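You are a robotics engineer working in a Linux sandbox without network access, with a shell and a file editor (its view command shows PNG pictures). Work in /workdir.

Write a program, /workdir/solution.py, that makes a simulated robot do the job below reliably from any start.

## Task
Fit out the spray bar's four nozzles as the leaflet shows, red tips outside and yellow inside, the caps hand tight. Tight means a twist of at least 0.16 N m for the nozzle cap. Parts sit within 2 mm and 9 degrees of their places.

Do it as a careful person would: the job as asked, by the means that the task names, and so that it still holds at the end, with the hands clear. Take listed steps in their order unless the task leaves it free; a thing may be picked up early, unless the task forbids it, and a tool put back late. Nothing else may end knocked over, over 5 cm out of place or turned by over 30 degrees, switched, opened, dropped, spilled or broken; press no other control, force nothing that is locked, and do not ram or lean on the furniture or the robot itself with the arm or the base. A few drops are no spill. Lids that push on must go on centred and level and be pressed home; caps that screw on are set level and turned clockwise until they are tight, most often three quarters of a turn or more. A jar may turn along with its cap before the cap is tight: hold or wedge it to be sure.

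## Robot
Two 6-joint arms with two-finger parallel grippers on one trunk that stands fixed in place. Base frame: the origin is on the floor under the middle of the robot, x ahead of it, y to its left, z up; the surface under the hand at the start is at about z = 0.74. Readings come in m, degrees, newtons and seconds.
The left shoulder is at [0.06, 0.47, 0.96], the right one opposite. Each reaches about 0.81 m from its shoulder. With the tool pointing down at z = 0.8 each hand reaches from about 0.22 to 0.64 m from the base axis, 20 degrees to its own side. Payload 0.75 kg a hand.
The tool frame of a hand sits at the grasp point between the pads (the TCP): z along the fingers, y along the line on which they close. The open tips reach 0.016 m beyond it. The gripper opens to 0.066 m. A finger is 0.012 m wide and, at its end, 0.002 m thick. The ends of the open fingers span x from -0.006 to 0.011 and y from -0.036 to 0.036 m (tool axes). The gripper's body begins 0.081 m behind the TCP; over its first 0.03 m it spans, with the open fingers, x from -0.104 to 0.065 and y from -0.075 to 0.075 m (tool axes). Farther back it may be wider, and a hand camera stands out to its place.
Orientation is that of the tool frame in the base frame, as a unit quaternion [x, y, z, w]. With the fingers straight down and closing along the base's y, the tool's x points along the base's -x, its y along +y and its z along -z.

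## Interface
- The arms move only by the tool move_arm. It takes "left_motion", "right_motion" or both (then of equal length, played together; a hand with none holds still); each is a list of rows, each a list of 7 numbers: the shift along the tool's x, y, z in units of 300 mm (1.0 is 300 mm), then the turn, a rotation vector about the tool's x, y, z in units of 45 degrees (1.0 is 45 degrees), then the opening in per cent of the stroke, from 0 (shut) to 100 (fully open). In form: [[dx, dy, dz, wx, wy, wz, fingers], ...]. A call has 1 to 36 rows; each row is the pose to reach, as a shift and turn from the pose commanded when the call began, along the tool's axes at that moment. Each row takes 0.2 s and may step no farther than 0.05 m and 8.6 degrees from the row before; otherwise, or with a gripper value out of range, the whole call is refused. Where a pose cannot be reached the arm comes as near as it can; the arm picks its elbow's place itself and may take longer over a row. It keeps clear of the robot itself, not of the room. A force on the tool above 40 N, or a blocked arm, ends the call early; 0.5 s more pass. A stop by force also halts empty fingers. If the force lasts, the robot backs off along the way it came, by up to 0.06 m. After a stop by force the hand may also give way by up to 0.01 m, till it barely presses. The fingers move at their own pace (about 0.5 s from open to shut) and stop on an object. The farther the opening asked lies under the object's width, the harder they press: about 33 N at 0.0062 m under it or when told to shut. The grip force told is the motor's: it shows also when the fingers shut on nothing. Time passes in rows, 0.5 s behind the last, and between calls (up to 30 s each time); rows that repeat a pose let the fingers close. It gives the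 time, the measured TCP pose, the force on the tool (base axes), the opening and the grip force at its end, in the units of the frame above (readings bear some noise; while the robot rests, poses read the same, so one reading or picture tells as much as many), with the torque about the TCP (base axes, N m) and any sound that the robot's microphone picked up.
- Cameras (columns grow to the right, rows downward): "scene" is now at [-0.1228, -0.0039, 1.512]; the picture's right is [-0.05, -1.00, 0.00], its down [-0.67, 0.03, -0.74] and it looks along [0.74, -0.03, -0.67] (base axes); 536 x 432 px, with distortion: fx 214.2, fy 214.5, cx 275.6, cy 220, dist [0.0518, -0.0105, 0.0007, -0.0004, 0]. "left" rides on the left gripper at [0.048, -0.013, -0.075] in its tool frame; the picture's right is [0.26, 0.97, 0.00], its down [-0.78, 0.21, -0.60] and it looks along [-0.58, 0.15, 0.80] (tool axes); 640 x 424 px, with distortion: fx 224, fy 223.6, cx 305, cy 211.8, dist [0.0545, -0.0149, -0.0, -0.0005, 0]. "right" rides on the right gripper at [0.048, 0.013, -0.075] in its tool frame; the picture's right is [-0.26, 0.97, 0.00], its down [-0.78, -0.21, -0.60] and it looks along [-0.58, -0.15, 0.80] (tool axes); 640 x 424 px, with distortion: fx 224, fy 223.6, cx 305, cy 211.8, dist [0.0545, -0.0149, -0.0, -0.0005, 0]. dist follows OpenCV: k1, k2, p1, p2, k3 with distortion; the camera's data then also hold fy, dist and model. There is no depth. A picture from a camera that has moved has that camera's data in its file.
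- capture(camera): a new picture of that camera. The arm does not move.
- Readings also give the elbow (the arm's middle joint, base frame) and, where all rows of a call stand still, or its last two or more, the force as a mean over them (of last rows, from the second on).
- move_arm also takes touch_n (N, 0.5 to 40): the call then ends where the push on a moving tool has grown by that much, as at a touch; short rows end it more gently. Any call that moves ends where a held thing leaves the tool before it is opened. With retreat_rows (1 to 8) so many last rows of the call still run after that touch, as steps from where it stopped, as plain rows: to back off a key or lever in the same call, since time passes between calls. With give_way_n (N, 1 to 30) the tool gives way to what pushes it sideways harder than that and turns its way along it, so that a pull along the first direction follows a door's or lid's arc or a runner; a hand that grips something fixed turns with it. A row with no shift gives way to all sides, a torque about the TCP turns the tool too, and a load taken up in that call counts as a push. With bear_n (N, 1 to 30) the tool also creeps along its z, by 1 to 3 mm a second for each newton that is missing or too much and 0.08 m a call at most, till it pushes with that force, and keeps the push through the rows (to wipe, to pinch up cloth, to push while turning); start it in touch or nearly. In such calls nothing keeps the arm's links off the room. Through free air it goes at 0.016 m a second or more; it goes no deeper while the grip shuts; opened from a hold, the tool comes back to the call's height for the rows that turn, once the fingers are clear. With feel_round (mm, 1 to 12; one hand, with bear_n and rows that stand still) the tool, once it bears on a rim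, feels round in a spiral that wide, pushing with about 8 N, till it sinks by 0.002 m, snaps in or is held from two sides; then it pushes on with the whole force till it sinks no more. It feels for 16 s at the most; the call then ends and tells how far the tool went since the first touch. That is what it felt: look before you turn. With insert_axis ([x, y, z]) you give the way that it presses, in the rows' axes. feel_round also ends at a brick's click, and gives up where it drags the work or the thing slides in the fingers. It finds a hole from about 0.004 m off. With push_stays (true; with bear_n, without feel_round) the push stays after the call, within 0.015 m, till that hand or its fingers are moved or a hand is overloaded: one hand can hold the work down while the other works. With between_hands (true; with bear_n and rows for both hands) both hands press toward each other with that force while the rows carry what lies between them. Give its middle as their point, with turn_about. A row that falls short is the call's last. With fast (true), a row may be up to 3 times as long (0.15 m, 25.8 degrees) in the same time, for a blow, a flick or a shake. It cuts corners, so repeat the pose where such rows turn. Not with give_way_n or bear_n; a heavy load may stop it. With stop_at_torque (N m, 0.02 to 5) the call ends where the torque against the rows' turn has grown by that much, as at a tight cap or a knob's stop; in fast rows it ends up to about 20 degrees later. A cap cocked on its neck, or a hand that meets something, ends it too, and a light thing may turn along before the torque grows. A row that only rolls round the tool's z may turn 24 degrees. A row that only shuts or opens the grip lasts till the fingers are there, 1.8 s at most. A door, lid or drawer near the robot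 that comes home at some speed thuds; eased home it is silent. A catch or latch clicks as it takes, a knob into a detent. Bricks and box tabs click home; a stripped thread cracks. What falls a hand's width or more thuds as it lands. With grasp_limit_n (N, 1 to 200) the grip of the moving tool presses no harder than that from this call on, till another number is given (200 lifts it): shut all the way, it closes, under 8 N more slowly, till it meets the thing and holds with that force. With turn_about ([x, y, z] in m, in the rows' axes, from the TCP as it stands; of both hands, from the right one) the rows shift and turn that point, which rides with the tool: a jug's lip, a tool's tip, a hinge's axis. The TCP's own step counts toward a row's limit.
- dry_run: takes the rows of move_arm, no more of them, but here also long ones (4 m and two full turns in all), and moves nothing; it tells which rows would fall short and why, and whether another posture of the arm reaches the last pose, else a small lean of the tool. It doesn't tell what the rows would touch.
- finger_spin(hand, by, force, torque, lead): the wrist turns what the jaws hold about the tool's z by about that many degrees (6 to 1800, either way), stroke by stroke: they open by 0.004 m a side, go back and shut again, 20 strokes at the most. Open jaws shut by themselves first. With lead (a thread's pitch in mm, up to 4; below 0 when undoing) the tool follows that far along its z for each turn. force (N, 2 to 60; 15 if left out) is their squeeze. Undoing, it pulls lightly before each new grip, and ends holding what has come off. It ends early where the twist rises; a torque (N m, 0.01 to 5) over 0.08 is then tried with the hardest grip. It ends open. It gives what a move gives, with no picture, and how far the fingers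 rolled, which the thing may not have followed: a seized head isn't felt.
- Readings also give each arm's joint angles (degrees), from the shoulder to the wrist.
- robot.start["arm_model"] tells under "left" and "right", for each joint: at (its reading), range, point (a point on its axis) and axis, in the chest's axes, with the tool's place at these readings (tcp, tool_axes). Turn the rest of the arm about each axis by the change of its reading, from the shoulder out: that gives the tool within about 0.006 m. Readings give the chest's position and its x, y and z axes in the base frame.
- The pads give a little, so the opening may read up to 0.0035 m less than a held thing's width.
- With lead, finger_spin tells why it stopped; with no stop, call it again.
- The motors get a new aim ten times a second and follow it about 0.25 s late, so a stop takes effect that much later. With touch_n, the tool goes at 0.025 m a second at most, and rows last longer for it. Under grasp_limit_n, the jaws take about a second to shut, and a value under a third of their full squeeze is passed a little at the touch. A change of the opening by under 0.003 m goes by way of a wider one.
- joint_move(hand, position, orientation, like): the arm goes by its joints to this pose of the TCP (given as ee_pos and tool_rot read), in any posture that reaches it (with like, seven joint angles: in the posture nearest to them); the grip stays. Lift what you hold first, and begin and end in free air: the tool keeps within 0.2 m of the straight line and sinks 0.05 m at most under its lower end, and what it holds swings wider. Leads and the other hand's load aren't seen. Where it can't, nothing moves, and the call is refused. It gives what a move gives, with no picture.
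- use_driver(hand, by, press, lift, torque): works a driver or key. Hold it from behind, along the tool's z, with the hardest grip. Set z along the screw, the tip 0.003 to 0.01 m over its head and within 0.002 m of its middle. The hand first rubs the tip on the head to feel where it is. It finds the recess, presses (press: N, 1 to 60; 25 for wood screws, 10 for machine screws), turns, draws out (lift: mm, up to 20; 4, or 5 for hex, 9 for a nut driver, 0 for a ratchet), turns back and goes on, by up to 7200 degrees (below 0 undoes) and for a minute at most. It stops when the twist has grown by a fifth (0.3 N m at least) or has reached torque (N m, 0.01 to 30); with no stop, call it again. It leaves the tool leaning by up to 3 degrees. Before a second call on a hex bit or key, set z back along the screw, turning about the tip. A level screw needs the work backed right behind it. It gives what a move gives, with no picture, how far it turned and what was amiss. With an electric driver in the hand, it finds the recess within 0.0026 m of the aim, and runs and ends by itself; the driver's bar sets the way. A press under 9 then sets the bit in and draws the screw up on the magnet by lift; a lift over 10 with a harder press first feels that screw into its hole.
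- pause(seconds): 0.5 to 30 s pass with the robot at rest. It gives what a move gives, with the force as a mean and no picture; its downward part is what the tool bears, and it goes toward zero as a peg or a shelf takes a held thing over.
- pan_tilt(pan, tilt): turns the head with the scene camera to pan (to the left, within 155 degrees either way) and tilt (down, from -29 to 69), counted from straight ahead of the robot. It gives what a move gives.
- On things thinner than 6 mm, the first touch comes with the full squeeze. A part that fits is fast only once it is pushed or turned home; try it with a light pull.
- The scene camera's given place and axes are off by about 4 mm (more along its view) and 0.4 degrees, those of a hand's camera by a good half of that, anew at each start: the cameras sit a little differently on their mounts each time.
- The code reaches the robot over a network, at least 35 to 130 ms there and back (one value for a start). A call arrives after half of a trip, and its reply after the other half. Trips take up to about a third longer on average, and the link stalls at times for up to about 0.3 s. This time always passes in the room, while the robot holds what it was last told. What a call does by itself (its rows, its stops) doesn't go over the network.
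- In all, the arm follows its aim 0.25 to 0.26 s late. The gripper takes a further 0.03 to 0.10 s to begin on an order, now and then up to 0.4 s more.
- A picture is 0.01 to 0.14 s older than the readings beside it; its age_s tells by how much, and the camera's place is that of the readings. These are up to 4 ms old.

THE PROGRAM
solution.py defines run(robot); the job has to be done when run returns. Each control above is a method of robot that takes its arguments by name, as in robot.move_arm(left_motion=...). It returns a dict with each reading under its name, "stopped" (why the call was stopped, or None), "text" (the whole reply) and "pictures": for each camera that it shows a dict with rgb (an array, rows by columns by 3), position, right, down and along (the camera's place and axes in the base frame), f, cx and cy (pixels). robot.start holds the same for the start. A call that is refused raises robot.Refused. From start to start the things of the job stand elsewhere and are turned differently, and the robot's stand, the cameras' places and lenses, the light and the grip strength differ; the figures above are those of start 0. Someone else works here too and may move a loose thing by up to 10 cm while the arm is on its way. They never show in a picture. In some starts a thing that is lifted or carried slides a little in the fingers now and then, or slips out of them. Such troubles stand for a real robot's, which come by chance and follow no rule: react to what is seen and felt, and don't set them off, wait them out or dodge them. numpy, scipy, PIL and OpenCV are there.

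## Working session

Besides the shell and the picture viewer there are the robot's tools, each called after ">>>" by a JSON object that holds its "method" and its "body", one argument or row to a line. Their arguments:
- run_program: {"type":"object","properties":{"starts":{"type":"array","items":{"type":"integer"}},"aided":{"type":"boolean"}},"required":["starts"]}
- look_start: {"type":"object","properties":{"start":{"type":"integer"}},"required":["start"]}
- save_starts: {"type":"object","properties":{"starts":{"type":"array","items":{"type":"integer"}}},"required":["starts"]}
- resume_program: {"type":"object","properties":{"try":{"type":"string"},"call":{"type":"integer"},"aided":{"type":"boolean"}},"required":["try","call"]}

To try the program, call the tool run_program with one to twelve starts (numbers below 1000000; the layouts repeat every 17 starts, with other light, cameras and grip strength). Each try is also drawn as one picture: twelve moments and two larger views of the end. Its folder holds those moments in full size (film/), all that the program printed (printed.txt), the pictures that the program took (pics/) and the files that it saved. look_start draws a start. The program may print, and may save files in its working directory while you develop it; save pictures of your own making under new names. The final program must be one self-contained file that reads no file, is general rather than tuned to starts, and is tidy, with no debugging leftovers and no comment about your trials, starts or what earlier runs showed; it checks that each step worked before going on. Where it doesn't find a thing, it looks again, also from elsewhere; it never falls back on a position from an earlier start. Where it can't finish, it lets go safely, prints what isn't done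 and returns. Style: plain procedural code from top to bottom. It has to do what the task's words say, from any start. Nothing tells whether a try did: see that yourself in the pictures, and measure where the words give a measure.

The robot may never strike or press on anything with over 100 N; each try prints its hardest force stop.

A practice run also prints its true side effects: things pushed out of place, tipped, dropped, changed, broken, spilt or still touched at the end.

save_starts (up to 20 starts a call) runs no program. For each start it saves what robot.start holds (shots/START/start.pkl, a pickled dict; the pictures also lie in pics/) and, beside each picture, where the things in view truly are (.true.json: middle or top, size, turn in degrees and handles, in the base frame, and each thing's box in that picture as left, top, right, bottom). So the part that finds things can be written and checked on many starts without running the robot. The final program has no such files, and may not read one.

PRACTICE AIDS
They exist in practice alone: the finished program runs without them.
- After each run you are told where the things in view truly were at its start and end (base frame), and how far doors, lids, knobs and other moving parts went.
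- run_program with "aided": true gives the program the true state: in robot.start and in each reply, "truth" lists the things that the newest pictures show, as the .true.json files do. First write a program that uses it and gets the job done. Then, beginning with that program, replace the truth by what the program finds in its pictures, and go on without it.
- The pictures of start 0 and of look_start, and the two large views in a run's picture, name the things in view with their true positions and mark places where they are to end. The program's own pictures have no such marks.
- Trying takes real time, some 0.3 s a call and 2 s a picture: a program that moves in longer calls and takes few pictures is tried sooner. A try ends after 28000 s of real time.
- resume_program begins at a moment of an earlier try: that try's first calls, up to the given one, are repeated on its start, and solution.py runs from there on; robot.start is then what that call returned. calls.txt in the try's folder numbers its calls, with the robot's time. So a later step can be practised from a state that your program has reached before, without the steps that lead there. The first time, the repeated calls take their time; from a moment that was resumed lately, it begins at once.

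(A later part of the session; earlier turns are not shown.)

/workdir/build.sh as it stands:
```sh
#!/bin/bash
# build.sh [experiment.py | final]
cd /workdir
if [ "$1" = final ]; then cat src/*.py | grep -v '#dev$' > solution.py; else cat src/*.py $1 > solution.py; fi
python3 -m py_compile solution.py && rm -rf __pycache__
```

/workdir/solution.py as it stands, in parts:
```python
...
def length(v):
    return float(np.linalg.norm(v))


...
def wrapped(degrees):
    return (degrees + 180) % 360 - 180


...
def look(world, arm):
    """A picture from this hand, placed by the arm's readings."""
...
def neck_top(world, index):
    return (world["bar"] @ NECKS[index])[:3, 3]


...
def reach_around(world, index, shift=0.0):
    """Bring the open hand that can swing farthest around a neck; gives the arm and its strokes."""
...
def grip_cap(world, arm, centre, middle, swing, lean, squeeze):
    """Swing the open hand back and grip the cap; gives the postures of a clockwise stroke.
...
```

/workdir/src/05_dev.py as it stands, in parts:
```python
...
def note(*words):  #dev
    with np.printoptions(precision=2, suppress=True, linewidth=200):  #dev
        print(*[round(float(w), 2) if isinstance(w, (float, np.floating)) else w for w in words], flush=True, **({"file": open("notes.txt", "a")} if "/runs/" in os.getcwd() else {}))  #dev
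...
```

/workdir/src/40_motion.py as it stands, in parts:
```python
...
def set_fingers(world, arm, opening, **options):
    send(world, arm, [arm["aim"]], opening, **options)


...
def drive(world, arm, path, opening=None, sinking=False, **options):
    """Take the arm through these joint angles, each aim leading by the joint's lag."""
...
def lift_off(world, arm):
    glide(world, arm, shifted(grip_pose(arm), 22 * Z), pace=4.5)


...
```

```bash
cd /workdir
grep -n "hindrance" -B12 -A8 src/*motion*.py | sed -n 1,45p; cat x/e22.py; grep -n "#dev" src/*.py | cut -c1-220 | head -60
```

```text
24-    """Command these tool poses, one after the other; tells whether the twist stopped the arm."""
25-    arm["opening"] = arm["opening"] if opening is None else float(opening)
26-    aims = [aim for ends in zip([arm["aim"], *aims], aims) for aim in between(*ends, 48, 0.145)]
27-    for first in range(0, len(aims), 36):
28-        batch = aims[first:first + 36]
29-        rows = [[*(step[:3, 3] / 300).round(8).tolist(),
30-                 *(np.degrees(rotation_vector(step[:3, :3])) / 45).round(8).tolist(),
31-                 100 * arm["opening"] / STROKE] for step in inverse(arm["aim"]) @ np.array(batch)]
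32-        reply = world["robot"].move_arm(**{arm["hand"] + "_motion": rows}, **options)
33-        take_readings(world, reply)
34-        arm["aim"] = batch[-1]
35-        trace(world, arm, "move", reply, options=options)  #dev
36:        hindrance = reply["stopped"] or next((key for key in reply if "out of reach" in key), None)
37:        if hindrance:
38:            note("HINDRANCE", hindrance, reply.get(hindrance))  #dev
39-            for each in world["arms"].values():
40-                each["way"], each["aim_known"] = np.zeros(6), False
41-                each["aim"] = forward(each, each["q"] + lag(each, each["q"]))[0]
42:            if "torque grew" in hindrance:
43-                return True
44:            raise RuntimeError(f"the robot reports: {hindrance}")
45-    return False
46-
47-
48-def set_fingers(world, arm, opening, **options):
49-    send(world, arm, [arm["aim"]], opening, **options)
50-
51-
52-def lag(arm, q):
EXTRA={"patience":6}
_do_step=do_step
def tip_bar(world,index,way,far):
    arm,(centre,middle,_,lean)=reach_around(world,index,-THREAD_DEPTH*Z)
    glide(world,arm,screw_pose(centre,middle,lean)); set_fingers(world,arm,0,grasp_limit_n=25)
    glide(world,arm,screw_pose(centre+far*way*X+2*Z,middle,lean),pace=1.5)
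    note('  FAULT',way,far,LOG[-1]['reply'][arm['hand']+'_wrist_force'])
    set_fingers(world,arm,46); lift_off(world,arm)
_check=check_neck
def check_neck(world,kind,index):
    rng=np.random.default_rng(int(world['board'][1,3]*1000)%100000+world['calls'])
    if 'faults' not in world: world['faults']=set(rng.choice(16,6,replace=False).tolist()); world['again']={12:2,13:2,14:2,15:2}
    if world['done'] in world['faults'] and (kind!='cap' or world['stops']):
        world['faults'].remove(world['done']); tip_bar(world,index,int(rng.choice([-1,1])),rng.uniform(9,15))
    if world['tight'] and world['again'][world['done']]:
        world['again'][world['done']]-=1; world['tight']=False
    return _check(world,kind,index)
src/05_dev.py:1:import os, pickle, time  #dev
src/05_dev.py:2:LOG = []  #dev
src/05_dev.py:3:def note(*words):  #dev
src/05_dev.py:4:    with np.printoptions(precision=2, suppress=True, linewidth=200):  #dev
src/05_dev.py:5:        print(*[round(float(w), 2) if isinstance(w, (float, np.floating)) else w for w in words], flush=True, **({"file": open("notes.txt", "a")} if "/runs/" in os.getcwd() else {}))  #dev
src/05_dev.py:6:def trace(world, arm, kind, reply, view=None, **more):  #dev
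src/05_dev.py:7:    world["calls"] = world.get("calls", 0) + 1  #dev
src/05_dev.py:8:    world["time"] = reply.get("time", world.get("time"))  #dev
src/05_dev.py:9:    entry = dict(kind=kind, call=world["calls"], hand=arm["hand"], reply={k: v for k, v in reply.items() if k != "pictures"}, **{k: np.copy(arm[k]) for k in ("q", "aim", "way", "width")}, **more)  #dev
src/05_dev.py:10:    if view is not None:  #dev
src/05_dev.py:11:        world["shots"] = view["n"] = entry["n"] = world.get("shots", 0) + 1  #dev
src/05_dev.py:12:        entry["view"] = {k: v for k, v in view.items() if k not in ("smooth", "free")}  #dev
src/05_dev.py:13:    LOG.append(entry)  #dev
src/05_dev.py:14:    with open("log.pkl", "ab") as f: pickle.dump(entry, f)  #dev
src/05_dev.py:15:def keep(world, name):  #dev
src/05_dev.py:16:    pickle.dump({k: v for k, v in world.items() if k != "robot"}, open(name + ".pkl", "wb"))  #dev
src/05_dev.py:17:def true(near, radius=14):  #dev
src/05_dev.py:18:    found = [t for t in LOG[-1]["reply"].get("truth", []) if "spray bar" not in t["name"] and length(np.array(t.get("centre", [9, 9])[:2]) * 1000 - near[:2]) < radius]  #dev
src/05_dev.py:19:    return "T:" + ";".join("%s %d,%d,%d t%d y%d" % (t["name"].replace("nozzle ", "").replace("swirl ", "")[:3], *np.rint(np.array(t["centre"]) * 1000), t["tilt"], t["yaw"]) for t in found)  #dev
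src/40_motion.py:35:        trace(world, arm, "move", reply, options=options)  #dev
src/40_motion.py:38:            note("HINDRANCE", hindrance, reply.get(hindrance))  #dev
src/40_motion.py:130:    before = grip_pose(arm)  #dev
src/40_motion.py:132:    trace(world, arm, "joint", reply); note("reset", arm["hand"], (grip_pose(arm) - before)[:3, 3])  #dev
src/40_motion.py:162:            world["settles"] = 5 - tries_left  #dev
src/50_looking.py:26:    trace(world, arm, "look", reply, view=view)  #dev
src/50_looking.py:33:    world["calls"] += 1  #dev
src/50_looking.py:47:    note("board", score, board[:3, 3], board[1, 0])  #dev
src/50_looking.py:62:    note("fingers", arm["hand"], place[:3, 3], score)  #dev
src/50_looking.py:108:    note("calibration", (state * (([1] * 3 + [57.3] * 9 + [1] * 3 + [57.3] * 3) * 2 + [1, 1, 57.3])).round(1), agreement(match, 2).mean(), agreement(match, .7).mean())  #dev
src/50_looking.py:125:    view["fit"] = state * [1, 1, 1, 57.3, 57.3, 57.3], agreement(match).sum()  #dev
src/60_finding.py:159:    note("parts", *["%s %.2f t%d" % (p["kind"][:3], p["score"], tilt_of(p["place"])) for p in world["parts"]])  #dev
src/60_finding.py:188:    note("  inspect", part["kind"], [v["n"] for v in views], part["score"], part["place"][:3, 3], "tilt", tilt_of(part["place"]), azimuth(part["place"][:3, 2]), true(centre))  #dev
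src/80_handling.py:20:    note("  refit", view["n"], score, part["place"][:3, 3] - place[:3, 3])  #dev
src/80_handling.py:37:    note("  in hand", view["n"], score, (found - held)[:3, 3], "turn", np.degrees(np.cross(held[:3, 2], found[:3, 2]))[1], true((grip_pose(arm) @ held)[:3, 3]))  #dev
src/80_handling.py:62:        was = true(part["place"][:3, 3])  #dev
src/80_handling.py:64:        note("  pick", arm["hand"], kind, np.round(grasp), "err", error, world["settles"], was)  #dev
src/80_handling.py:72:    note("  closed", arm["width"])  #dev
src/80_handling.py:97:    note("  set down", part["place"][:3, 3], "tilt", tilt_of(place), "gap", gap, error)  #dev
src/80_handling.py:104:    note("  neck", view["n"], view["fit"][0], "bar", on_board(world, world["bar"][:3, 3])[:2], len(match["offset"]), share_seen(match))  #dev
src/80_handling.py:142:        note("   top", top, "foot", foot, "err", top + height * Z - apply(grip_pose(arm), foot), world["settles"])  #dev
src/80_handling.py:165:        note("  down", kind, radius, axes @ (apply(grip_pose(arm), foot) - top), "left", left, look(world, arm)["n"], true(top))  #dev
src/80_handling.py:187:            note("  open", look(world, arm)["n"], true(top))  #dev
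src/80_handling.py:210:    note("  press", apply(grip_pose(arm), corner) - spot, LOG[-1]["reply"][arm["hand"] + "_wrist_force"], azimuth(part["place"][:3, 2]), look(world, arm)["n"], true(spot))  #dev
src/80_handling.py:234:    note("  on neck", views[0]["n"], kind, right[1], (right[0] - neck)[:3, 3] - SEATS[kind] * Z, "other", wrong[1], (wrong[0] - neck)[:3, 3] - SEATS[kind] * Z, tilt_of(wrong[0]), true(neck[:3, 3]))
src/80_handling.py:266:    note("  tilt", views[0]["n"], np.array(list(scores.values())), [(t["tilt"], t["centre"][2]) for e in LOG[-3:] if e["kind"] == "look" for t in e["reply"].get("truth", []) if "bar pipe" in t["nam
src/85_screwing.py:69:        reply = LOG[-1]["reply"]; note("   stroke", arm["hand"], *strokes[2:], round(world["turned"]), "[]", (grip_pose(arm) - screw_pose(strokes[0], heading_of(arm), strokes[3]))[:3, 3], arm["width
src/85_screwing.py:72:    note("   stopped", look(world, arm)["n"], true(strokes[0]))  #dev
src/85_screwing.py:83:    seen = []  #dev
src/85_screwing.py:89:        seen.append("%d/%.0f" % (100 * arm["twist"], length((grip_pose(arm) - screw_pose(strokes[0], heading_of(arm), strokes[3]))[:2, 3])))  #dev
src/85_screwing.py:92:    note("   tighten", arm["hand"], *strokes[2:], LOG[-1]["reply"][arm["hand"] + "_grasp_force"], *seen)  #dev
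src/85_screwing.py:94:    note("   finished", look(world, arm)["n"], true(strokes[0]))  #dev
src/85_screwing.py:106:        note("   right", way, (grip_pose(arm) - screw_pose(centre, middle, lean))[:3, 3], arm["width"], LOG[-1]["reply"][arm["hand"] + "_wrist_force"], look(world, arm)["n"], true(centre))  #dev
src/90_job.py:39:    note("  indirect", value)  #dev
src/90_job.py:59:    note("  direct", value)  #dev
src/90_job.py:123:                keep(world, "t%d" % world["done"]); note("call", world["calls"])  #dev
src/90_job.py:130:            note("TROUBLE", trouble)  #dev
src/90_job.py:133:            if mishaps > world.get("patience", 4): break  #dev
src/90_job.py:141:        if number < world["done"] or number >= world.get("until", 99): continue  #dev
src/90_job.py:142:        note("STEP", number, kind, index, "call", world["calls"], "time", world.get("time")); keep(world, "s%d" % number)  #dev
src/90_job.py:161:    world["calls"] = 0  #dev
```

```bash
cd /workdir; python3 - <<'E'
f='src/40_motion.py'; s=open(f).read()
a='''            raise RuntimeError(f"the robot reports: {hindrance}")
'''
b='''            fingers_only = not np.array(rows)[:, :6].any()
            if reply["stopped"] or not fingers_only:
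                raise RuntimeError(f"the robot reports: {hindrance}")
'''
assert s.count(a)==1; open(f,'w').write(s.replace(a,b))
E
cat > x/e25.py <<'E'
EXTRA={"patience":7}
_work=work
def cap_yaw(world,arm,index):
    look(world,arm)
    top=neck_top(world,index)
    return next((t["yaw"] for t in LOG[-1]["reply"].get("truth",[]) if "cap" in t["name"] and length(np.array(t["centre"][:2])*1000-top[:2])<20),np.nan)
def work(world):
    _work(world)
    out=[]
    for index in range(4):
        try:
            arm,strokes=reach_around(world,index)
            before=cap_yaw(world,arm,index)
            stroke=grip_cap(world,arm,*strokes,25)
            drive(world,arm,stroke[:9]); twist=arm["twist"]
            set_fingers(world,arm,46); lift_off(world,arm); arm["aim_known"]=False
            out.append("%.1f deg at %.2f Nm"%(wrapped(before-cap_yaw(world,arm,index)),twist))
        except RuntimeError as e: out.append(str(e))
    print("further turn:",out); note("FURTHER",out)
E
./build.sh x/e25.py; tail -45 solution.py | head -24
```

```text
        world["done"] += 1


def withdraw(world):
    """Put down what is held, and take both hands away from the work."""
    for _ in range(3):
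        try:
            clear_hands(world)
            return make_way(world, None)
        except (RuntimeError, world["robot"].Refused) as trouble:
            print(f"The hands are not yet clear, as {trouble}.")


def run(robot):
    world = {"robot": robot, "arms": {hand: make_arm(robot.start, hand) for hand in HANDS},
             "board": None, "parts": [], "surveys": 0, "surveyed": False, "done": 0}
    world["calls"] = 0  #dev
    world.update(globals().get("EXTRA", {}))  #dev
    work(world)
    withdraw(world)
    for kind, index in STEPS[world["done"]:]:
        print(f"Not done: the {kind} of nozzle {index + 1} from the left.")
    if world["done"] == len(STEPS):
        print("All four nozzles are fitted out, and their caps are tight.")
```

>>> {"method": "run_program", "body": {
  "starts": [1015,2016,322,309,308,1010,2011,400,401,402],
  "aided": true
}}

```text
start 1015: the program ran to its end; ended at 1894 s after 946 calls; force stops 0; side effects: none; picture: runs/047_start1015/film.png
truly, at the start (base frame, m): nozzle strainer middle [0.433, 0.165, 0.766], turned 62.0 degrees; swirl core middle [0.261, -0.166, 0.758], turned 124.0 degrees; red spray tip middle [0.264, -0.364, 0.748], turned -162.0 degrees; nozzle strainer middle [0.425, -0.002, 0.766], turned -32.0 degrees; swirl core middle [0.379, 0.35, 0.744], turned 1.0 degrees; yellow spray tip middle [0.487, -0.253, 0.761], turned 118.0 degrees; nozzle strainer middle [0.354, 0.311, 0.766], turned -93.0 degrees; swirl core middle [0.292, 0.044, 0.758], turned -136.0 degrees; yellow spray tip middle [0.338, -0.226, 0.761], turned -174.0 degrees; nozzle strainer middle [0.48, 0.257, 0.766], turned 116.0 degrees; swirl core middle [0.369, 0.15, 0.758], turned -96.0 degrees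; red spray tip middle [0.428, 0.052, 0.761], turned 171.0 degrees; nozzle cap middle [0.292, -0.036, 0.763], turned 89.0 degrees; nozzle cap middle [0.271, -0.243, 0.763], turned 103.0 degrees; nozzle cap middle [0.328, -0.359, 0.749], turned 149.0 degrees; nozzle cap middle [0.322, -0.093, 0.763], turned 75.0 degrees
truly, at the end (base frame, m): yellow spray tip middle [0.48, 0.055, 0.811], turned -31.0 degrees; red spray tip middle [0.48, 0.145, 0.811], turned 60.0 degrees; nozzle cap middle [0.48, 0.145, 0.803], turned 91.0 degrees; nozzle cap middle [0.48, -0.035, 0.803], turned -95.0 degrees; nozzle cap middle [0.48, -0.125, 0.803], turned 147.0 degrees; nozzle cap middle [0.48, 0.055, 0.803], turned 171.0 degrees; spark plug packet middle [0.38, -0.475, 0.75], turned -6.0 degrees; service kit box left front ear middle [0.326, -0.58, 0.741], turned to -0.0 degrees (shut 90.0, open 0.0); service kit box left side middle [0.414, -0.58, 0.741], turned to 0.0 degrees (shut 90.0, open 0.0); fuel filter packet middle [0.5, -0.475, 0.75], turned -85.0 degrees; service kit box left back ear middle [0.498, -0.58, 0.741], turned to 0.0 degrees (shut 90.0, open 0.0); service kit box front wall middle [0.328, -0.7, 0.741], turned to -0.0 degrees (shut 90.0, open 0.0); service kit box wall top middle [0.301, -0.7, 0.741], turned to -0.0 degrees (shut 90.0, open 0.0); service kit box inner wall middle [0.275, -0.7, 0.741], turned to -0.0 degrees (shut 90.0, open 0.0); service kit box middle [0.414, -0.7, 0.741], turned -90.0 degrees; blue spray tip middle [0.39, -0.234, 0.761], turned -90.0 degrees
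truly, parts that move: service kit box left front ear turns from 90 (shut) to 0 (open) degrees: -0 at the start, -0 to -0 on the way, -0 at the end; service kit box left side turns from 90 (shut) to 0 (open) degrees: 0 at the start, 0 to 0 on the way, 0 at the end; service kit box left back ear turns from 90 (shut) to 0 (open) degrees: 0 at the start, 0 to 0 on the way, 0 at the end; service kit box front wall turns from 90 (shut) to 0 (open) degrees: -0 at the start, -0 to -0 on the way, -0 at the end; service kit box wall top turns from 90 (shut) to 0 (open) degrees: -0 at the start, -0 to -0 on the way, -0 at the end; service kit box inner wall turns from 90 (shut) to 0 (open) degrees: -0 at the start, -0 to -0 on the way, -0 at the end; service kit box left lid wing turns from 90 (shut) to 0 (open) degrees: 0 at the start, 0 to 0 on the way, 0 at the end
further turn: ['0.0 deg at 0.32 Nm', '1.0 deg at 0.46 Nm', '0.0 deg at 0.44 Nm', '0.0 deg at 0.29 Nm']
All four nozzles are fitted out, and their caps are tight.

start 2016: the program ran to its end; ended at 2068 s after 960 calls; force stops 0; side effects: none; picture: runs/047_start2016/film.png
truly, at the start (base frame, m): nozzle strainer middle [0.466, 0.399, 0.746], turned 130.0 degrees; swirl core middle [0.412, 0.187, 0.758], turned 51.0 degrees; red spray tip middle [0.37, 0.095, 0.761], turned -120.0 degrees; nozzle strainer middle [0.34, 0.241, 0.766], turned -163.0 degrees; swirl core middle [0.478, -0.017, 0.758], turned 126.0 degrees; yellow spray tip middle [0.382, 0.015, 0.761], turned -47.0 degrees; nozzle strainer middle [0.316, 0.001, 0.766], turned -41.0 degrees; swirl core middle [0.507, 0.254, 0.758], turned 38.0 degrees; yellow spray tip middle [0.37, -0.175, 0.761], turned -46.0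 degrees; nozzle strainer middle [0.277, 0.156, 0.746], turned -49.0 degrees; swirl core middle [0.489, 0.149, 0.758], turned 161.0 degrees; red spray tip middle [0.468, -0.287, 0.748], turned -163.0 degrees; nozzle cap middle [0.318, -0.279, 0.749], turned -54.0 degrees; nozzle cap middle [0.405, -0.096, 0.763], turned -70.0 degrees; nozzle cap middle [0.294, 0.095, 0.757], turned -25.0 degrees; nozzle cap middle [0.308, -0.129, 0.763], turned -34.0 degrees
truly, at the end (base frame, m): yellow spray tip middle [0.529, 0.106, 0.811], turned -35.0 degrees; yellow spray tip middle [0.53, 0.016, 0.811], turned -152.0 degrees; nozzle cap middle [0.53, -0.074, 0.803], turned -22.0 degrees; nozzle cap middle [0.53, 0.106, 0.803], turned -114.0 degrees; nozzle cap middle [0.53, 0.196, 0.803], turned 175.0 degrees; nozzle cap middle [0.53, 0.016, 0.803], turned -161.0 degrees; service kit box left front ear middle [0.376, -0.53, 0.741], turned to -0.0 degrees (shut 90.0, open 0.0); spark plug packet middle [0.43, -0.425, 0.75], turned -6.0 degrees; service kit box left side middle [0.464, -0.53, 0.741], turned to 0.0 degrees (shut 90.0, open 0.0); service kit box wall top middle [0.351, -0.65, 0.741], turned to -0.0 degrees (shut 90.0, open 0.0); service kit box inner wall middle [0.325, -0.65, 0.741], turned to -0.0 degrees (shut 90.0, open 0.0); service kit box front wall middle [0.378, -0.65, 0.741], turned to -0.0 degrees (shut 90.0, open 0.0); fuel filter packet middle [0.55, -0.425, 0.75], turned -85.0 degrees; service kit box middle [0.464, -0.65, 0.741], turned -90.0 degrees; service kit box left back ear middle [0.548, -0.53, 0.741], turned to 0.0 degrees (shut 90.0, open 0.0); service kit box back wall middle [0.549, -0.65, 0.741], turned to -0.0 degrees (shut 90.0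, open 0.0)
truly, parts that move: service kit box left front ear turns from 90 (shut) to 0 (open) degrees: -0 at the start, -0 to -0 on the way, -0 at the end; service kit box left side turns from 90 (shut) to 0 (open) degrees: 0 at the start, 0 to 0 on the way, 0 at the end; service kit box inner wall turns from 90 (shut) to 0 (open) degrees: -0 at the start, -0 to -0 on the way, -0 at the end; service kit box wall top turns from 90 (shut) to 0 (open) degrees: -0 at the start, -0 to -0 on the way, -0 at the end; service kit box left back ear turns from 90 (shut) to 0 (open) degrees: 0 at the start, 0 to 0 on the way, 0 at the end; service kit box front wall turns from 90 (shut) to 0 (open) degrees: -0 at the start, -0 to -0 on the way, -0 at the end; service kit box back wall turns from 90 (shut) to 0 (open) degrees: -0 at the start, -0 to -0 on the way, -0 at the end
further turn: ['3.0 deg at 0.19 Nm', '0.0 deg at 0.35 Nm', '0.0 deg at 0.21 Nm', '0.0 deg at 0.16 Nm']
All four nozzles are fitted out, and their caps are tight.

start 322: the program ran to its end; ended at 2354 s after 1112 calls; force stops 0; side effects: none; picture: runs/047_start322/film.png
truly, at the start (base frame, m): nozzle strainer middle [0.403, -0.222, 0.766], turned -172.0 degrees; swirl core middle [0.443, 0.003, 0.758], turned -54.0 degrees; red spray tip middle [0.562, -0.371, 0.748], turned -171.0 degrees; nozzle strainer middle [0.512, -0.009, 0.766], turned -2.0 degrees; swirl core middle [0.347, 0.079, 0.747], turned -29.0 degrees; yellow spray tip middle [0.441, -0.322, 0.761], turned -172.0 degrees; nozzle strainer middle [0.337, -0.045, 0.752], turned -52.0 degrees; swirl core middle [0.553, 0.245, 0.758], turned 14.0 degrees; yellow spray tip middle [0.525, 0.039,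 0.761], turned 141.0 degrees; nozzle strainer middle [0.427, 0.206, 0.766], turned -132.0 degrees; swirl core middle [0.381, 0.263, 0.758], turned -18.0 degrees; red spray tip middle [0.588, -0.249, 0.761], turned 97.0 degrees; nozzle cap middle [0.471, -0.416, 0.749], turned 124.0 degrees; nozzle cap middle [0.466, 0.131, 0.763], turned -127.0 degrees; nozzle cap middle [0.394, 0.041, 0.763], turned 35.0 degrees; nozzle cap middle [0.472, -0.057, 0.763], turned -169.0 degrees
truly, at the end (base frame, m): yellow spray tip middle [0.581, 0.007, 0.811], turned 119.0 degrees; nozzle cap middle [0.58, -0.174, 0.803], turned -127.0 degrees; nozzle cap middle [0.58, 0.096, 0.803], turned -41.0 degrees; nozzle cap middle [0.58, 0.006, 0.803], turned -38.0 degrees; nozzle cap middle [0.58, -0.084, 0.803], turned -148.0 degrees; spark plug packet middle [0.48, -0.525, 0.75], turned -6.0 degrees; service kit box left front ear middle [0.426, -0.63, 0.741], turned to -0.0 degrees (shut 90.0, open 0.0); blue spray tip middle [0.49, -0.283, 0.761], turned -90.0 degrees; service kit box left side middle [0.514, -0.63, 0.741], turned to 0.0 degrees (shut 90.0, open 0.0); fuel filter packet middle [0.6, -0.525, 0.75], turned -85.0 degrees; service kit box inner wall middle [0.375, -0.75, 0.741], turned to -0.0 degrees (shut 90.0, open 0.0); service kit box wall top middle [0.401, -0.75, 0.741], turned to -0.0 degrees (shut 90.0, open 0.0); service kit box front wall middle [0.428, -0.75, 0.741], turned to -0.0 degrees (shut 90.0, open 0.0); service kit box left back ear middle [0.598, -0.63, 0.741], turned to 0.0 degrees (shut 90.0, open 0.0); service kit box middle [0.514, -0.75, 0.741], turned -90.0 degrees; service kit box back wall middle [0.599, -0.75, 0.741], turned to -0.0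 degrees (shut 90.0, open 0.0)
truly, parts that move: service kit box left front ear turns from 90 (shut) to 0 (open) degrees: -0 at the start, -0 to -0 on the way, -0 at the end; service kit box left side turns from 90 (shut) to 0 (open) degrees: 0 at the start, 0 to 0 on the way, 0 at the end; service kit box left back ear turns from 90 (shut) to 0 (open) degrees: 0 at the start, 0 to 0 on the way, 0 at the end; service kit box inner wall turns from 90 (shut) to 0 (open) degrees: -0 at the start, -0 to -0 on the way, -0 at the end; service kit box wall top turns from 90 (shut) to 0 (open) degrees: -0 at the start, -0 to -0 on the way, -0 at the end; service kit box front wall turns from 90 (shut) to 0 (open) degrees: -0 at the start, -0 to -0 on the way, -0 at the end; service kit box left lid wing turns from 90 (shut) to 0 (open) degrees: 0 at the start, 0 to 0 on the way, 0 at the end; service kit box back wall turns from 90 (shut) to 0 (open) degrees: -0 at the start, -0 to -0 on the way, -0 at the end
Trouble at nozzle 1: a core is not where it was.
Trouble at nozzle 2: a cap is out of reach.
further turn: ['1.0 deg at 0.40 Nm', '0.0 deg at 0.30 Nm', '0.0 deg at 0.38 Nm', '0.0 deg at 0.12 Nm']
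All four nozzles are fitted out, and their caps are tight.

start 309: the program ran to its end; ended at 2358 s after 1075 calls; force stops 0; side effects: none; picture: runs/047_start309/film.png
truly, at the start (base frame, m): nozzle strainer middle [0.453, 0.103, 0.766], turned -117.0 degrees; swirl core middle [0.423, 0.233, 0.758], turned -99.0 degrees; red spray tip middle [0.487, -0.018, 0.761], turned 52.0 degrees; swirl core middle [0.542, 0.082, 0.758], turned 36.0 degrees; yellow spray tip middle [0.528, -0.171, 0.761], turned 46.0 degrees; nozzle strainer middle [0.389, -0.021, 0.766], turned 21.0 degrees; swirl core middle [0.436, 0.047, 0.758], turned -103.0 degrees; yellow spray tip middle [0.475, 0.026, 0.761], turned -167.0 degrees; swirl core middle [0.529, 0.281, 0.758], turned 97.0 degrees; red spray tip middle [0.346, -0.223, 0.748], turned 107.0 degrees; nozzle cap middle [0.405, -0.36, 0.749], turned -107.0 degrees; nozzle cap middle [0.465, -0.326, 0.749], turned -9.0 degrees; nozzle cap middle [0.51, -0.117, 0.763], turned 22.0 degrees; nozzle cap middle [0.549, -0.359, 0.749], turned 138.0 degrees; spray bar board middle [0.505, 0.01, 0.752], turned -90.0 degrees; blue spray tip middle [0.49, -0.234, 0.761], turned -90.0 degrees
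truly, at the end (base frame, m): red spray tip middle [0.587, 0.146, 0.813], turned 58.0 degrees; yellow spray tip middle [0.587, 0.056, 0.813], turned 155.0 degrees; nozzle cap middle [0.585, -0.124, 0.805], turned 149.0 degrees; nozzle cap middle [0.585, 0.056, 0.804], turned -133.0 degrees; nozzle cap middle [0.585, 0.146, 0.805], turned 28.0 degrees; nozzle cap middle [0.585, -0.034, 0.805], turned -126.0 degrees; spark plug packet middle [0.48, -0.475, 0.75], turned -6.0 degrees; service kit box left front ear middle [0.426, -0.58, 0.741], turned to -0.0 degrees (shut 90.0, open 0.0); service kit box left side middle [0.513, -0.58, 0.741], turned to 0.0 degrees (shut 90.0, open 0.0); service kit box inner wall middle [0.375, -0.7, 0.741], turned to -0.0 degrees (shut 90.0, open 0.0); service kit box wall top middle [0.401, -0.7, 0.741], turned to -0.0 degrees (shut 90.0, open 0.0); service kit box front wall middle [0.428, -0.7, 0.741], turned to -0.0 degrees (shut 90.0, open 0.0); fuel filter packet middle [0.6, -0.475, 0.75], turned -85.0 degrees; blue spray tip middle [0.49, -0.234, 0.761], turned -90.0 degrees; service kit box left back ear middle [0.598, -0.58, 0.741], turned to 0.0 degrees (shut 90.0, open 0.0); service kit box middle [0.513, -0.7, 0.741], turned -90.0 degrees
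truly, parts that move: service kit box left front ear turns from 90 (shut) to 0 (open) degrees: -0 at the start, -0 to -0 on the way, -0 at the end; service kit box left side turns from 90 (shut) to 0 (open) degrees: 0 at the start, 0 to 0 on the way, 0 at the end; service kit box inner wall turns from 90 (shut) to 0 (open) degrees: -0 at the start, -0 to -0 on the way, -0 at the end; service kit box wall top turns from 90 (shut) to 0 (open) degrees: -0 at the start, -0 to -0 on the way, -0 at the end; service kit box front wall turns from 90 (shut) to 0 (open) degrees: -0 at the start, -0 to -0 on the way, -0 at the end; service kit box left back ear turns from 90 (shut) to 0 (open) degrees: 0 at the start, 0 to 0 on the way, 0 at the end; service kit box left lid wing turns from 90 (shut) to 0 (open) degrees: 0 at the start, 0 to 0 on the way, 0 at the end; service kit box back wall turns from 90 (shut) to 0 (open) degrees: -0 at the start, -0 to -0 on the way, -0 at the end
Trouble at nozzle 2: a strainer is not where it was.
further turn: ['0.0 deg at 0.30 Nm', '0.0 deg at 0.29 Nm', '0.0 deg at 0.23 Nm', '0.0 deg at 0.44 Nm']
All four nozzles are fitted out, and their caps are tight.

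start 308: the program ran to its end; ended at 2533 s after 1215 calls; force stops 0; side effects: none; picture: runs/047_start308/film.png
truly, at the start (base frame, m): nozzle strainer middle [0.386, 0.069, 0.766], turned -115.0 degrees; swirl core middle [0.445, 0.143, 0.758], turned -147.0 degrees; red spray tip middle [0.485, 0.185, 0.761], turned -174.0 degrees; nozzle strainer middle [0.334, 0.21, 0.752], turned -7.0 degrees; swirl core middle [0.525, 0.249, 0.758], turned 103.0 degrees; yellow spray tip middle [0.485, -0.135, 0.761], turned 21.0 degrees; nozzle strainer middle [0.395, 0.338, 0.752], turned 166.0 degrees; swirl core middle [0.371, 0.176, 0.758], turned -99.0 degrees; yellow spray tip middle [0.395, 0.021, 0.761], turned 105.0 degrees; nozzle strainer middle [0.472, 0.286, 0.766], turned 47.0 degrees; red spray tip middle [0.333, -0.308, 0.747], turned 45.0 degrees; nozzle cap middle [0.546, -0.333, 0.749], turned -96.0 degrees; nozzle cap middle [0.534, -0.108, 0.763], turned 104.0 degrees; nozzle cap middle [0.49, -0.358, 0.749], turned 54.0 degrees; nozzle cap middle [0.545, -0.244, 0.763], turned 168.0 degrees; blue spray tip middle [0.49, -0.05, 0.761], turned -90.0 degrees
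truly, at the end (base frame, m): red spray tip middle [0.58, 0.146, 0.811], turned -87.0 degrees; yellow spray tip middle [0.58, 0.056, 0.811], turned 65.0 degrees; nozzle cap middle [0.58, -0.034, 0.803], turned -118.0 degrees; nozzle cap middle [0.58, 0.146, 0.803], turned 152.0 degrees; nozzle cap middle [0.58, -0.124, 0.803], turned 126.0 degrees; nozzle cap middle [0.58, 0.056, 0.803], turned 127.0 degrees; spark plug packet middle [0.48, -0.475, 0.75], turned -6.0 degrees; service kit box left front ear middle [0.426, -0.58, 0.741], turned to -0.0 degrees (shut 90.0, open 0.0); service kit box left side middle [0.514, -0.58, 0.741], turned to 0.0 degrees (shut 90.0, open 0.0); service kit box inner wall middle [0.375, -0.7, 0.741], turned to -0.0 degrees (shut 90.0, open 0.0); service kit box wall top middle [0.401, -0.7, 0.741], turned to -0.0 degrees (shut 90.0, open 0.0); service kit box front wall middle [0.428, -0.7, 0.741], turned to -0.0 degrees (shut 90.0, open 0.0); fuel filter packet middle [0.6, -0.475, 0.75], turned -85.0 degrees; blue spray tip middle [0.49, -0.234, 0.761], turned -90.0 degrees; service kit box left back ear middle [0.598, -0.58, 0.741], turned to 0.0 degrees (shut 90.0, open 0.0); service kit box middle [0.514, -0.7, 0.741], turned -90.0 degrees
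truly, parts that move: service kit box left front ear turns from 90 (shut) to 0 (open) degrees: -0 at the start, -0 to -0 on the way, -0 at the end; service kit box left side turns from 90 (shut) to 0 (open) degrees: 0 at the start, 0 to 0 on the way, 0 at the end; service kit box inner wall turns from 90 (shut) to 0 (open) degrees: -0 at the start, -0 to -0 on the way, -0 at the end; service kit box wall top turns from 90 (shut) to 0 (open) degrees: -0 at the start, -0 to -0 on the way, -0 at the end; service kit box front wall turns from 90 (shut) to 0 (open) degrees: -0 at the start, -0 to -0 on the way, -0 at the end; service kit box left back ear turns from 90 (shut) to 0 (open) degrees: 0 at the start, 0 to 0 on the way, 0 at the end; service kit box back wall turns from 90 (shut) to 0 (open) degrees: -0 at the start, -0 to -0 on the way, -0 at the end; service kit box right front ear turns from 90 (shut) to 0 (open) degrees: -0 at the start, -0 to -0 on the way, -0 at the end
Trouble at nozzle 2: a strainer is not where it was.
Trouble at nozzle 3: a strainer is not where it was.
further turn: ['0.0 deg at 0.21 Nm', '0.0 deg at 0.23 Nm', '0.0 deg at 0.25 Nm', '0.0 deg at 0.48 Nm']
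All four nozzles are fitted out, and their caps are tight.

start 1010: the program ran to its end; ended at 2003 s after 957 calls; force stops 0; side effects: none; picture: runs/047_start1010/film.png
truly, at the start (base frame, m): nozzle strainer middle [0.48, 0.346, 0.752], turned 98.0 degrees; swirl core middle [0.42, 0.011, 0.758], turned 33.0 degrees; red spray tip middle [0.37, -0.09, 0.761], turned 18.0 degrees; nozzle strainer middle [0.371, 0.149, 0.766], turned 126.0 degrees; nozzle strainer middle [0.398, 0.309, 0.766], turned 160.0 degrees; swirl core middle [0.544, 0.326, 0.758], turned -88.0 degrees; yellow spray tip middle [0.384, -0.026, 0.761], turned -114.0 degrees; nozzle strainer middle [0.532, 0.193, 0.766], turned 164.0 degrees; swirl core middle [0.338, 0.232, 0.744], turned 26.0 degrees; red spray tip middle [0.375, 0.085, 0.761], turned 48.0 degrees; nozzle cap middle [0.515, -0.334, 0.749], turned -174.0 degrees; nozzle cap middle [0.579, -0.209, 0.763], turned -114.0 degrees; nozzle cap middle [0.435, -0.059, 0.763], turned -154.0 degrees; nozzle cap middle [0.418, -0.286, 0.763], turned 91.0 degrees; blue spray tip middle [0.49, -0.05, 0.761], turned -90.0 degrees; blue spray tip middle [0.49, -0.234, 0.761], turned -90.0 degrees
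truly, at the end (base frame, m): yellow spray tip middle [0.581, 0.055, 0.811], turned -149.0 degrees; red spray tip middle [0.58, 0.145, 0.811], turned 124.0 degrees; nozzle cap middle [0.58, -0.124, 0.803], turned 32.0 degrees; nozzle cap middle [0.58, 0.056, 0.803], turned -46.0 degrees; nozzle cap middle [0.58, 0.146, 0.803], turned 94.0 degrees; nozzle cap middle [0.58, -0.034, 0.803], turned 11.0 degrees; spark plug packet middle [0.48, -0.475, 0.75], turned -6.0 degrees; service kit box left front ear middle [0.426, -0.58, 0.741], turned to -0.0 degrees (shut 90.0, open 0.0); service kit box left side middle [0.513, -0.58, 0.741], turned to 0.0 degrees (shut 90.0, open 0.0); service kit box inner wall middle [0.375, -0.7, 0.741], turned to -0.0 degrees (shut 90.0, open 0.0); service kit box wall top middle [0.401, -0.7, 0.741], turned to -0.0 degrees (shut 90.0, open 0.0); service kit box front wall middle [0.428, -0.7, 0.741], turned to -0.0 degrees (shut 90.0, open 0.0); fuel filter packet middle [0.6, -0.475, 0.75], turned -85.0 degrees; service kit box left back ear middle [0.598, -0.58, 0.741], turned to 0.0 degrees (shut 90.0, open 0.0); blue spray tip middle [0.49, -0.234, 0.761], turned -90.0 degrees; service kit box middle [0.513, -0.7, 0.741], turned -90.0 degrees
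truly, parts that move: service kit box left front ear turns from 90 (shut) to 0 (open) degrees: -0 at the start, -0 to -0 on the way, -0 at the end; service kit box left side turns from 90 (shut) to 0 (open) degrees: 0 at the start, 0 to 0 on the way, 0 at the end; service kit box inner wall turns from 90 (shut) to 0 (open) degrees: -0 at the start, -0 to -0 on the way, -0 at the end; service kit box left back ear turns from 90 (shut) to 0 (open) degrees: 0 at the start, 0 to 0 on the way, 0 at the end; service kit box wall top turns from 90 (shut) to 0 (open) degrees: -0 at the start, -0 to -0 on the way, -0 at the end; service kit box front wall turns from 90 (shut) to 0 (open) degrees: -0 at the start, -0 to -0 on the way, -0 at the end
Trouble at nozzle 1: a strainer is not where it was.
further turn: ['0.0 deg at 0.50 Nm', '0.0 deg at 0.25 Nm', '0.0 deg at 0.22 Nm', '0.0 deg at 0.20 Nm']
All four nozzles are fitted out, and their caps are tight.

start 2011: the program ran to its end; ended at 2063 s after 957 calls; force stops 0; side effects: none; picture: runs/047_start2011/film.png
truly, at the start (base frame, m): nozzle strainer middle [0.579, 0.273, 0.766], turned -114.0 degrees; swirl core middle [0.544, -0.199, 0.758], turned 69.0 degrees; red spray tip middle [0.464, 0.031, 0.761], turned -101.0 degrees; swirl core middle [0.478, -0.181, 0.758], turned 17.0 degrees; yellow spray tip middle [0.542, -0.302, 0.761], turned -5.0 degrees; nozzle strainer middle [0.521, 0.318, 0.766], turned -139.0 degrees; swirl core middle [0.371, 0.178, 0.758], turned -43.0 degrees; yellow spray tip middle [0.415, -0.308, 0.761], turned 70.0 degrees; nozzle strainer middle [0.335, 0.121, 0.752], turned -95.0 degrees; swirl core middle [0.347, 0.09, 0.747], turned 30.0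 degrees; red spray tip middle [0.41, 0.02, 0.761], turned 7.0 degrees; nozzle cap middle [0.398, 0.082, 0.763], turned 120.0 degrees; nozzle cap middle [0.51, 0.179, 0.763], turned 157.0 degrees; nozzle cap middle [0.332, -0.253, 0.755], turned -83.0 degrees; nozzle cap middle [0.468, -0.344, 0.749], turned 36.0 degrees; blue spray tip middle [0.49, -0.05, 0.761], turned -90.0 degrees
truly, at the end (base frame, m): red spray tip middle [0.58, 0.145, 0.811], turned -123.0 degrees; yellow spray tip middle [0.579, 0.055, 0.811], turned 89.0 degrees; nozzle cap middle [0.58, 0.055, 0.803], turned 30.0 degrees; nozzle cap middle [0.58, 0.145, 0.803], turned 132.0 degrees; nozzle cap middle [0.58, -0.125, 0.803], turned -107.0 degrees; nozzle cap middle [0.58, -0.035, 0.803], turned 5.0 degrees; spark plug packet middle [0.48, -0.475, 0.75], turned -6.0 degrees; service kit box left front ear middle [0.426, -0.58, 0.741], turned to -0.0 degrees (shut 90.0, open 0.0); service kit box left side middle [0.514, -0.58, 0.741], turned to 0.0 degrees (shut 90.0, open 0.0); service kit box inner wall middle [0.375, -0.7, 0.741], turned to -0.0 degrees (shut 90.0, open 0.0); service kit box wall top middle [0.401, -0.7, 0.741], turned to -0.0 degrees (shut 90.0, open 0.0); service kit box front wall middle [0.428, -0.7, 0.741], turned to -0.0 degrees (shut 90.0, open 0.0); fuel filter packet middle [0.6, -0.475, 0.75], turned -85.0 degrees; blue spray tip middle [0.49, -0.234, 0.761], turned -90.0 degrees; service kit box left back ear middle [0.598, -0.58, 0.741], turned to 0.0 degrees (shut 90.0, open 0.0); service kit box middle [0.514, -0.7, 0.741], turned -90.0 degrees
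truly, parts that move: service kit box left front ear turns from 90 (shut) to 0 (open) degrees: -0 at the start, -0 to -0 on the way, -0 at the end; service kit box left side turns from 90 (shut) to 0 (open) degrees: 0 at the start, 0 to 0 on the way, 0 at the end; service kit box inner wall turns from 90 (shut) to 0 (open) degrees: -0 at the start, -0 to -0 on the way, -0 at the end; service kit box wall top turns from 90 (shut) to 0 (open) degrees: -0 at the start, -0 to -0 on the way, -0 at the end; service kit box front wall turns from 90 (shut) to 0 (open) degrees: -0 at the start, -0 to -0 on the way, -0 at the end; service kit box left back ear turns from 90 (shut) to 0 (open) degrees: 0 at the start, 0 to 0 on the way, 0 at the end
further turn: ['-1.0 deg at 0.34 Nm', '0.0 deg at 0.19 Nm', '0.0 deg at 0.18 Nm', '44.0 deg at 0.05 Nm']
All four nozzles are fitted out, and their caps are tight.

start 400: the program ran to its end; ended at 2252 s after 1108 calls; force stops 1, the hardest at 40 N; side effects: none; picture: runs/047_start400/film.png
truly, at the start (base frame, m): nozzle strainer middle [0.56, 0.312, 0.766], turned 176.0 degrees; swirl core middle [0.421, 0.008, 0.758], turned -156.0 degrees; red spray tip middle [0.404, 0.043, 0.761], turned 95.0 degrees; nozzle strainer middle [0.38, 0.09, 0.766], turned 145.0 degrees; swirl core middle [0.532, 0.176, 0.758], turned 107.0 degrees; yellow spray tip middle [0.384, -0.364, 0.748], turned -60.0 degrees; nozzle strainer middle [0.344, 0.111, 0.752], turned -12.0 degrees; swirl core middle [0.414, -0.038, 0.758], turned 107.0 degrees; yellow spray tip middle [0.383, -0.264, 0.761], turned 5.0 degrees; nozzle strainer middle [0.455, 0.312, 0.766], turned 142.0 degrees; swirl core middle [0.367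, 0.019, 0.758], turned -96.0 degrees; red spray tip middle [0.404, -0.086, 0.761], turned 50.0 degrees; nozzle cap middle [0.361, -0.061, 0.763], turned 162.0 degrees; nozzle cap middle [0.478, -0.361, 0.749], turned -2.0 degrees; nozzle cap middle [0.531, -0.28, 0.763], turned -160.0 degrees; nozzle cap middle [0.431, -0.281, 0.763], turned 165.0 degrees
truly, at the end (base frame, m): yellow spray tip middle [0.583, -0.036, 0.811], turned 62.0 degrees; yellow spray tip middle [0.583, 0.054, 0.811], turned 148.0 degrees; nozzle cap middle [0.584, 0.144, 0.803], turned -176.0 degrees; nozzle cap middle [0.581, -0.126, 0.803], turned -119.0 degrees; nozzle cap middle [0.583, 0.054, 0.803], turned 175.0 degrees; nozzle cap middle [0.582, -0.036, 0.803], turned -65.0 degrees; spark plug packet middle [0.48, -0.475, 0.75], turned -6.0 degrees; service kit box left front ear middle [0.426, -0.58, 0.741], turned to -0.0 degrees (shut 90.0, open 0.0); service kit box left side middle [0.513, -0.58, 0.741], turned to 0.0 degrees (shut 90.0, open 0.0); service kit box inner wall middle [0.375, -0.7, 0.741], turned to -0.0 degrees (shut 90.0, open 0.0); service kit box wall top middle [0.401, -0.7, 0.741], turned to -0.0 degrees (shut 90.0, open 0.0); service kit box front wall middle [0.428, -0.7, 0.741], turned to -0.0 degrees (shut 90.0, open 0.0); fuel filter packet middle [0.6, -0.475, 0.75], turned -85.0 degrees; blue spray tip middle [0.491, -0.235, 0.761], turned -90.0 degrees; service kit box left back ear middle [0.598, -0.58, 0.741], turned to 0.0 degrees (shut 90.0, open 0.0); service kit box middle [0.513, -0.7, 0.741], turned -90.0 degrees
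truly, parts that move: service kit box left front ear turns from 90 (shut) to 0 (open) degrees: -0 at the start, -0 to -0 on the way, -0 at the end; service kit box left side turns from 90 (shut) to 0 (open) degrees: 0 at the start, 0 to 0 on the way, 0 at the end; service kit box inner wall turns from 90 (shut) to 0 (open) degrees: -0 at the start, -0 to -0 on the way, -0 at the end; service kit box wall top turns from 90 (shut) to 0 (open) degrees: -0 at the start, -0 to -0 on the way, -0 at the end; service kit box left back ear turns from 90 (shut) to 0 (open) degrees: 0 at the start, 0 to 0 on the way, 0 at the end; service kit box front wall turns from 90 (shut) to 0 (open) degrees: -0 at the start, -0 to -0 on the way, -0 at the end; service kit box left lid wing turns from 90 (shut) to 0 (open) degrees: 0 at the start, 0 to 0 on the way, 0 at the end
Trouble at nozzle 2: the robot reports: stopped in row 10 (left hand): the held thing left the tool; the commanded pose is now the measured one.
Trouble at nozzle 4: the robot reports: stopped in row 20 (right hand): the held thing left the tool; the commanded pose is now the measured one.
further turn: ['0.0 deg at 0.29 Nm', 'the robot reports: stopped in row 9 (left hand): the force on the tool passed its limit at 40 N (the readings are from after the stop); the commanded pose is now the measured one', '0.0 deg at 0.43 Nm', '0.0 deg at 0.18 Nm']
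All four nozzles are fitted out, and their caps are tight.

start 401: the program ran to its end; ended at 2074 s after 971 calls; force stops 0; side effects: none; picture: runs/047_start401/film.png
truly, at the start (base frame, m): nozzle strainer middle [0.466, 0.399, 0.746], turned 130.0 degrees; swirl core middle [0.412, 0.187, 0.758], turned 51.0 degrees; red spray tip middle [0.37, 0.095, 0.761], turned -120.0 degrees; nozzle strainer middle [0.34, 0.241, 0.766], turned -163.0 degrees; swirl core middle [0.478, -0.017, 0.758], turned 126.0 degrees; yellow spray tip middle [0.382, 0.015, 0.761], turned -47.0 degrees; nozzle strainer middle [0.316, 0.001, 0.766], turned -41.0 degrees; swirl core middle [0.507, 0.254, 0.758], turned 38.0 degrees; yellow spray tip middle [0.37, -0.175, 0.761], turned -46.0 degrees; nozzle strainer middle [0.277, 0.156, 0.746], turned -49.0 degrees; swirl core middle [0.489, 0.149, 0.758], turned 161.0 degrees; nozzle cap middle [0.318, -0.279, 0.749], turned -54.0 degrees; nozzle cap middle [0.405, -0.096, 0.763], turned -70.0 degrees; nozzle cap middle [0.294, 0.095, 0.757], turned -25.0 degrees; nozzle cap middle [0.308, -0.129, 0.763], turned -34.0 degrees; blue spray tip middle [0.44, -0.184, 0.761], turned -90.0 degrees
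truly, at the end (base frame, m): yellow spray tip middle [0.531, 0.106, 0.811], turned 32.0 degrees; yellow spray tip middle [0.53, 0.016, 0.811], turned 154.0 degrees; nozzle cap middle [0.53, -0.074, 0.803], turned 49.0 degrees; nozzle cap middle [0.53, 0.106, 0.803], turned -89.0 degrees; nozzle cap middle [0.53, 0.196, 0.803], turned 24.0 degrees; nozzle cap middle [0.53, 0.016, 0.803], turned -124.0 degrees; service kit box left front ear middle [0.376, -0.53, 0.741], turned to -0.0 degrees (shut 90.0, open 0.0); spark plug packet middle [0.43, -0.425, 0.75], turned -6.0 degrees; service kit box left side middle [0.464, -0.53, 0.741], turned to 0.0 degrees (shut 90.0, open 0.0); service kit box wall top middle [0.351, -0.65, 0.741], turned to -0.0 degrees (shut 90.0, open 0.0); service kit box inner wall middle [0.325, -0.65, 0.741], turned to -0.0 degrees (shut 90.0, open 0.0); service kit box front wall middle [0.378, -0.65, 0.741], turned to -0.0 degrees (shut 90.0, open 0.0); fuel filter packet middle [0.55, -0.425, 0.75], turned -85.0 degrees; service kit box middle [0.464, -0.65, 0.741], turned -90.0 degrees; service kit box left back ear middle [0.548, -0.53, 0.741], turned to 0.0 degrees (shut 90.0, open 0.0); service kit box back wall middle [0.549, -0.65, 0.741], turned to -0.0 degrees (shut 90.0, open 0.0)
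truly, parts that move: service kit box left front ear turns from 90 (shut) to 0 (open) degrees: -0 at the start, -0 to -0 on the way, -0 at the end; service kit box left side turns from 90 (shut) to 0 (open) degrees: 0 at the start, 0 to 0 on the way, 0 at the end; service kit box inner wall turns from 90 (shut) to 0 (open) degrees: -0 at the start, -0 to -0 on the way, -0 at the end; service kit box wall top turns from 90 (shut) to 0 (open) degrees: -0 at the start, -0 to -0 on the way, -0 at the end; service kit box front wall turns from 90 (shut) to 0 (open) degrees: -0 at the start, -0 to -0 on the way, -0 at the end; service kit box left back ear turns from 90 (shut) to 0 (open) degrees: 0 at the start, 0 to 0 on the way, 0 at the end; service kit box back wall turns from 90 (shut) to 0 (open) degrees: -0 at the start, -0 to -0 on the way, -0 at the end
further turn: ['0.0 deg at 0.14 Nm', '0.0 deg at 0.36 Nm', '0.0 deg at 0.09 Nm', '0.0 deg at 0.34 Nm']
All four nozzles are fitted out, and their caps are tight.

start 402: the program ran to its end; ended at 2063 s after 1006 calls; force stops 0; side effects: none; picture: runs/047_start402/film.png
truly, at the start (base frame, m): nozzle strainer middle [0.47, 0.207, 0.766], turned 119.0 degrees; swirl core middle [0.501, 0.345, 0.758], turned -122.0 degrees; red spray tip middle [0.37, 0.147, 0.761], turned -38.0 degrees; nozzle strainer middle [0.364, 0.244, 0.766], turned -54.0 degrees; swirl core middle [0.409, 0.064, 0.758], turned 145.0 degrees; nozzle strainer middle [0.534, 0.289, 0.766], turned 146.0 degrees; swirl core middle [0.376, -0.092, 0.758], turned -147.0 degrees; yellow spray tip middle [0.347, 0.204, 0.748], turned 71.0 degrees; nozzle strainer middle [0.434, 0.268, 0.766], turned 143.0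 degrees; swirl core middle [0.434, 0.345, 0.758], turned -84.0 degrees; red spray tip middle [0.532, -0.204, 0.761], turned 14.0 degrees; nozzle cap middle [0.434, -0.247, 0.763], turned 134.0 degrees; nozzle cap middle [0.497, 0.085, 0.763], turned 10.0 degrees; nozzle cap middle [0.368, -0.036, 0.763], turned 47.0 degrees; nozzle cap middle [0.481, -0.054, 0.763], turned 151.0 degrees; blue spray tip middle [0.49, 0.0, 0.761], turned -90.0 degrees
truly, at the end (base frame, m): yellow spray tip middle [0.586, 0.016, 0.813], turned -28.0 degrees; nozzle cap middle [0.586, -0.074, 0.805], turned -95.0 degrees; nozzle cap middle [0.586, 0.196, 0.805], turned 18.0 degrees; nozzle cap middle [0.586, 0.106, 0.805], turned 9.0 degrees; nozzle cap middle [0.586, 0.016, 0.805], turned -136.0 degrees; service kit box left front ear middle [0.426, -0.53, 0.741], turned to -0.0 degrees (shut 90.0, open 0.0); spark plug packet middle [0.48, -0.425, 0.75], turned -6.0 degrees; service kit box inner wall middle [0.375, -0.65, 0.741], turned to -0.0 degrees (shut 90.0, open 0.0); service kit box wall top middle [0.401, -0.65, 0.741], turned to -0.0 degrees (shut 90.0, open 0.0); service kit box left side middle [0.513, -0.53, 0.741], turned to 0.0 degrees (shut 90.0, open 0.0); service kit box front wall middle [0.428, -0.65, 0.741], turned to -0.0 degrees (shut 90.0, open 0.0); service kit box middle [0.513, -0.65, 0.741], turned -90.0 degrees; fuel filter packet middle [0.6, -0.425, 0.75], turned -85.0 degrees; service kit box left back ear middle [0.598, -0.53, 0.741], turned to 0.0 degrees (shut 90.0, open 0.0); service kit box right front ear middle [0.426, -0.77, 0.741], turned to -0.0 degrees (shut 90.0, open 0.0); service kit box back wall middle [0.599, -0.65, 0.741], turned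 to -0.0 degrees (shut 90.0, open 0.0)
truly, parts that move: service kit box left front ear turns from 90 (shut) to 0 (open) degrees: -0 at the start, -0 to -0 on the way, -0 at the end; service kit box left side turns from 90 (shut) to 0 (open) degrees: 0 at the start, 0 to 0 on the way, 0 at the end; service kit box inner wall turns from 90 (shut) to 0 (open) degrees: -0 at the start, -0 to -0 on the way, -0 at the end; service kit box wall top turns from 90 (shut) to 0 (open) degrees: -0 at the start, -0 to -0 on the way, -0 at the end; service kit box front wall turns from 90 (shut) to 0 (open) degrees: -0 at the start, -0 to -0 on the way, -0 at the end; service kit box left back ear turns from 90 (shut) to 0 (open) degrees: 0 at the start, 0 to 0 on the way, 0 at the end; service kit box back wall turns from 90 (shut) to 0 (open) degrees: -0 at the start, -0 to -0 on the way, -0 at the end; service kit box right front ear turns from 90 (shut) to 0 (open) degrees: -0 at the start, -0 to -0 on the way, -0 at the end
Trouble at nozzle 3: the fingers missed a strainer.
further turn: ['0.0 deg at 0.26 Nm', '0.0 deg at 0.27 Nm', '0.0 deg at 0.14 Nm', '0.0 deg at 0.44 Nm']
All four nozzles are fitted out, and their caps are tight.
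```

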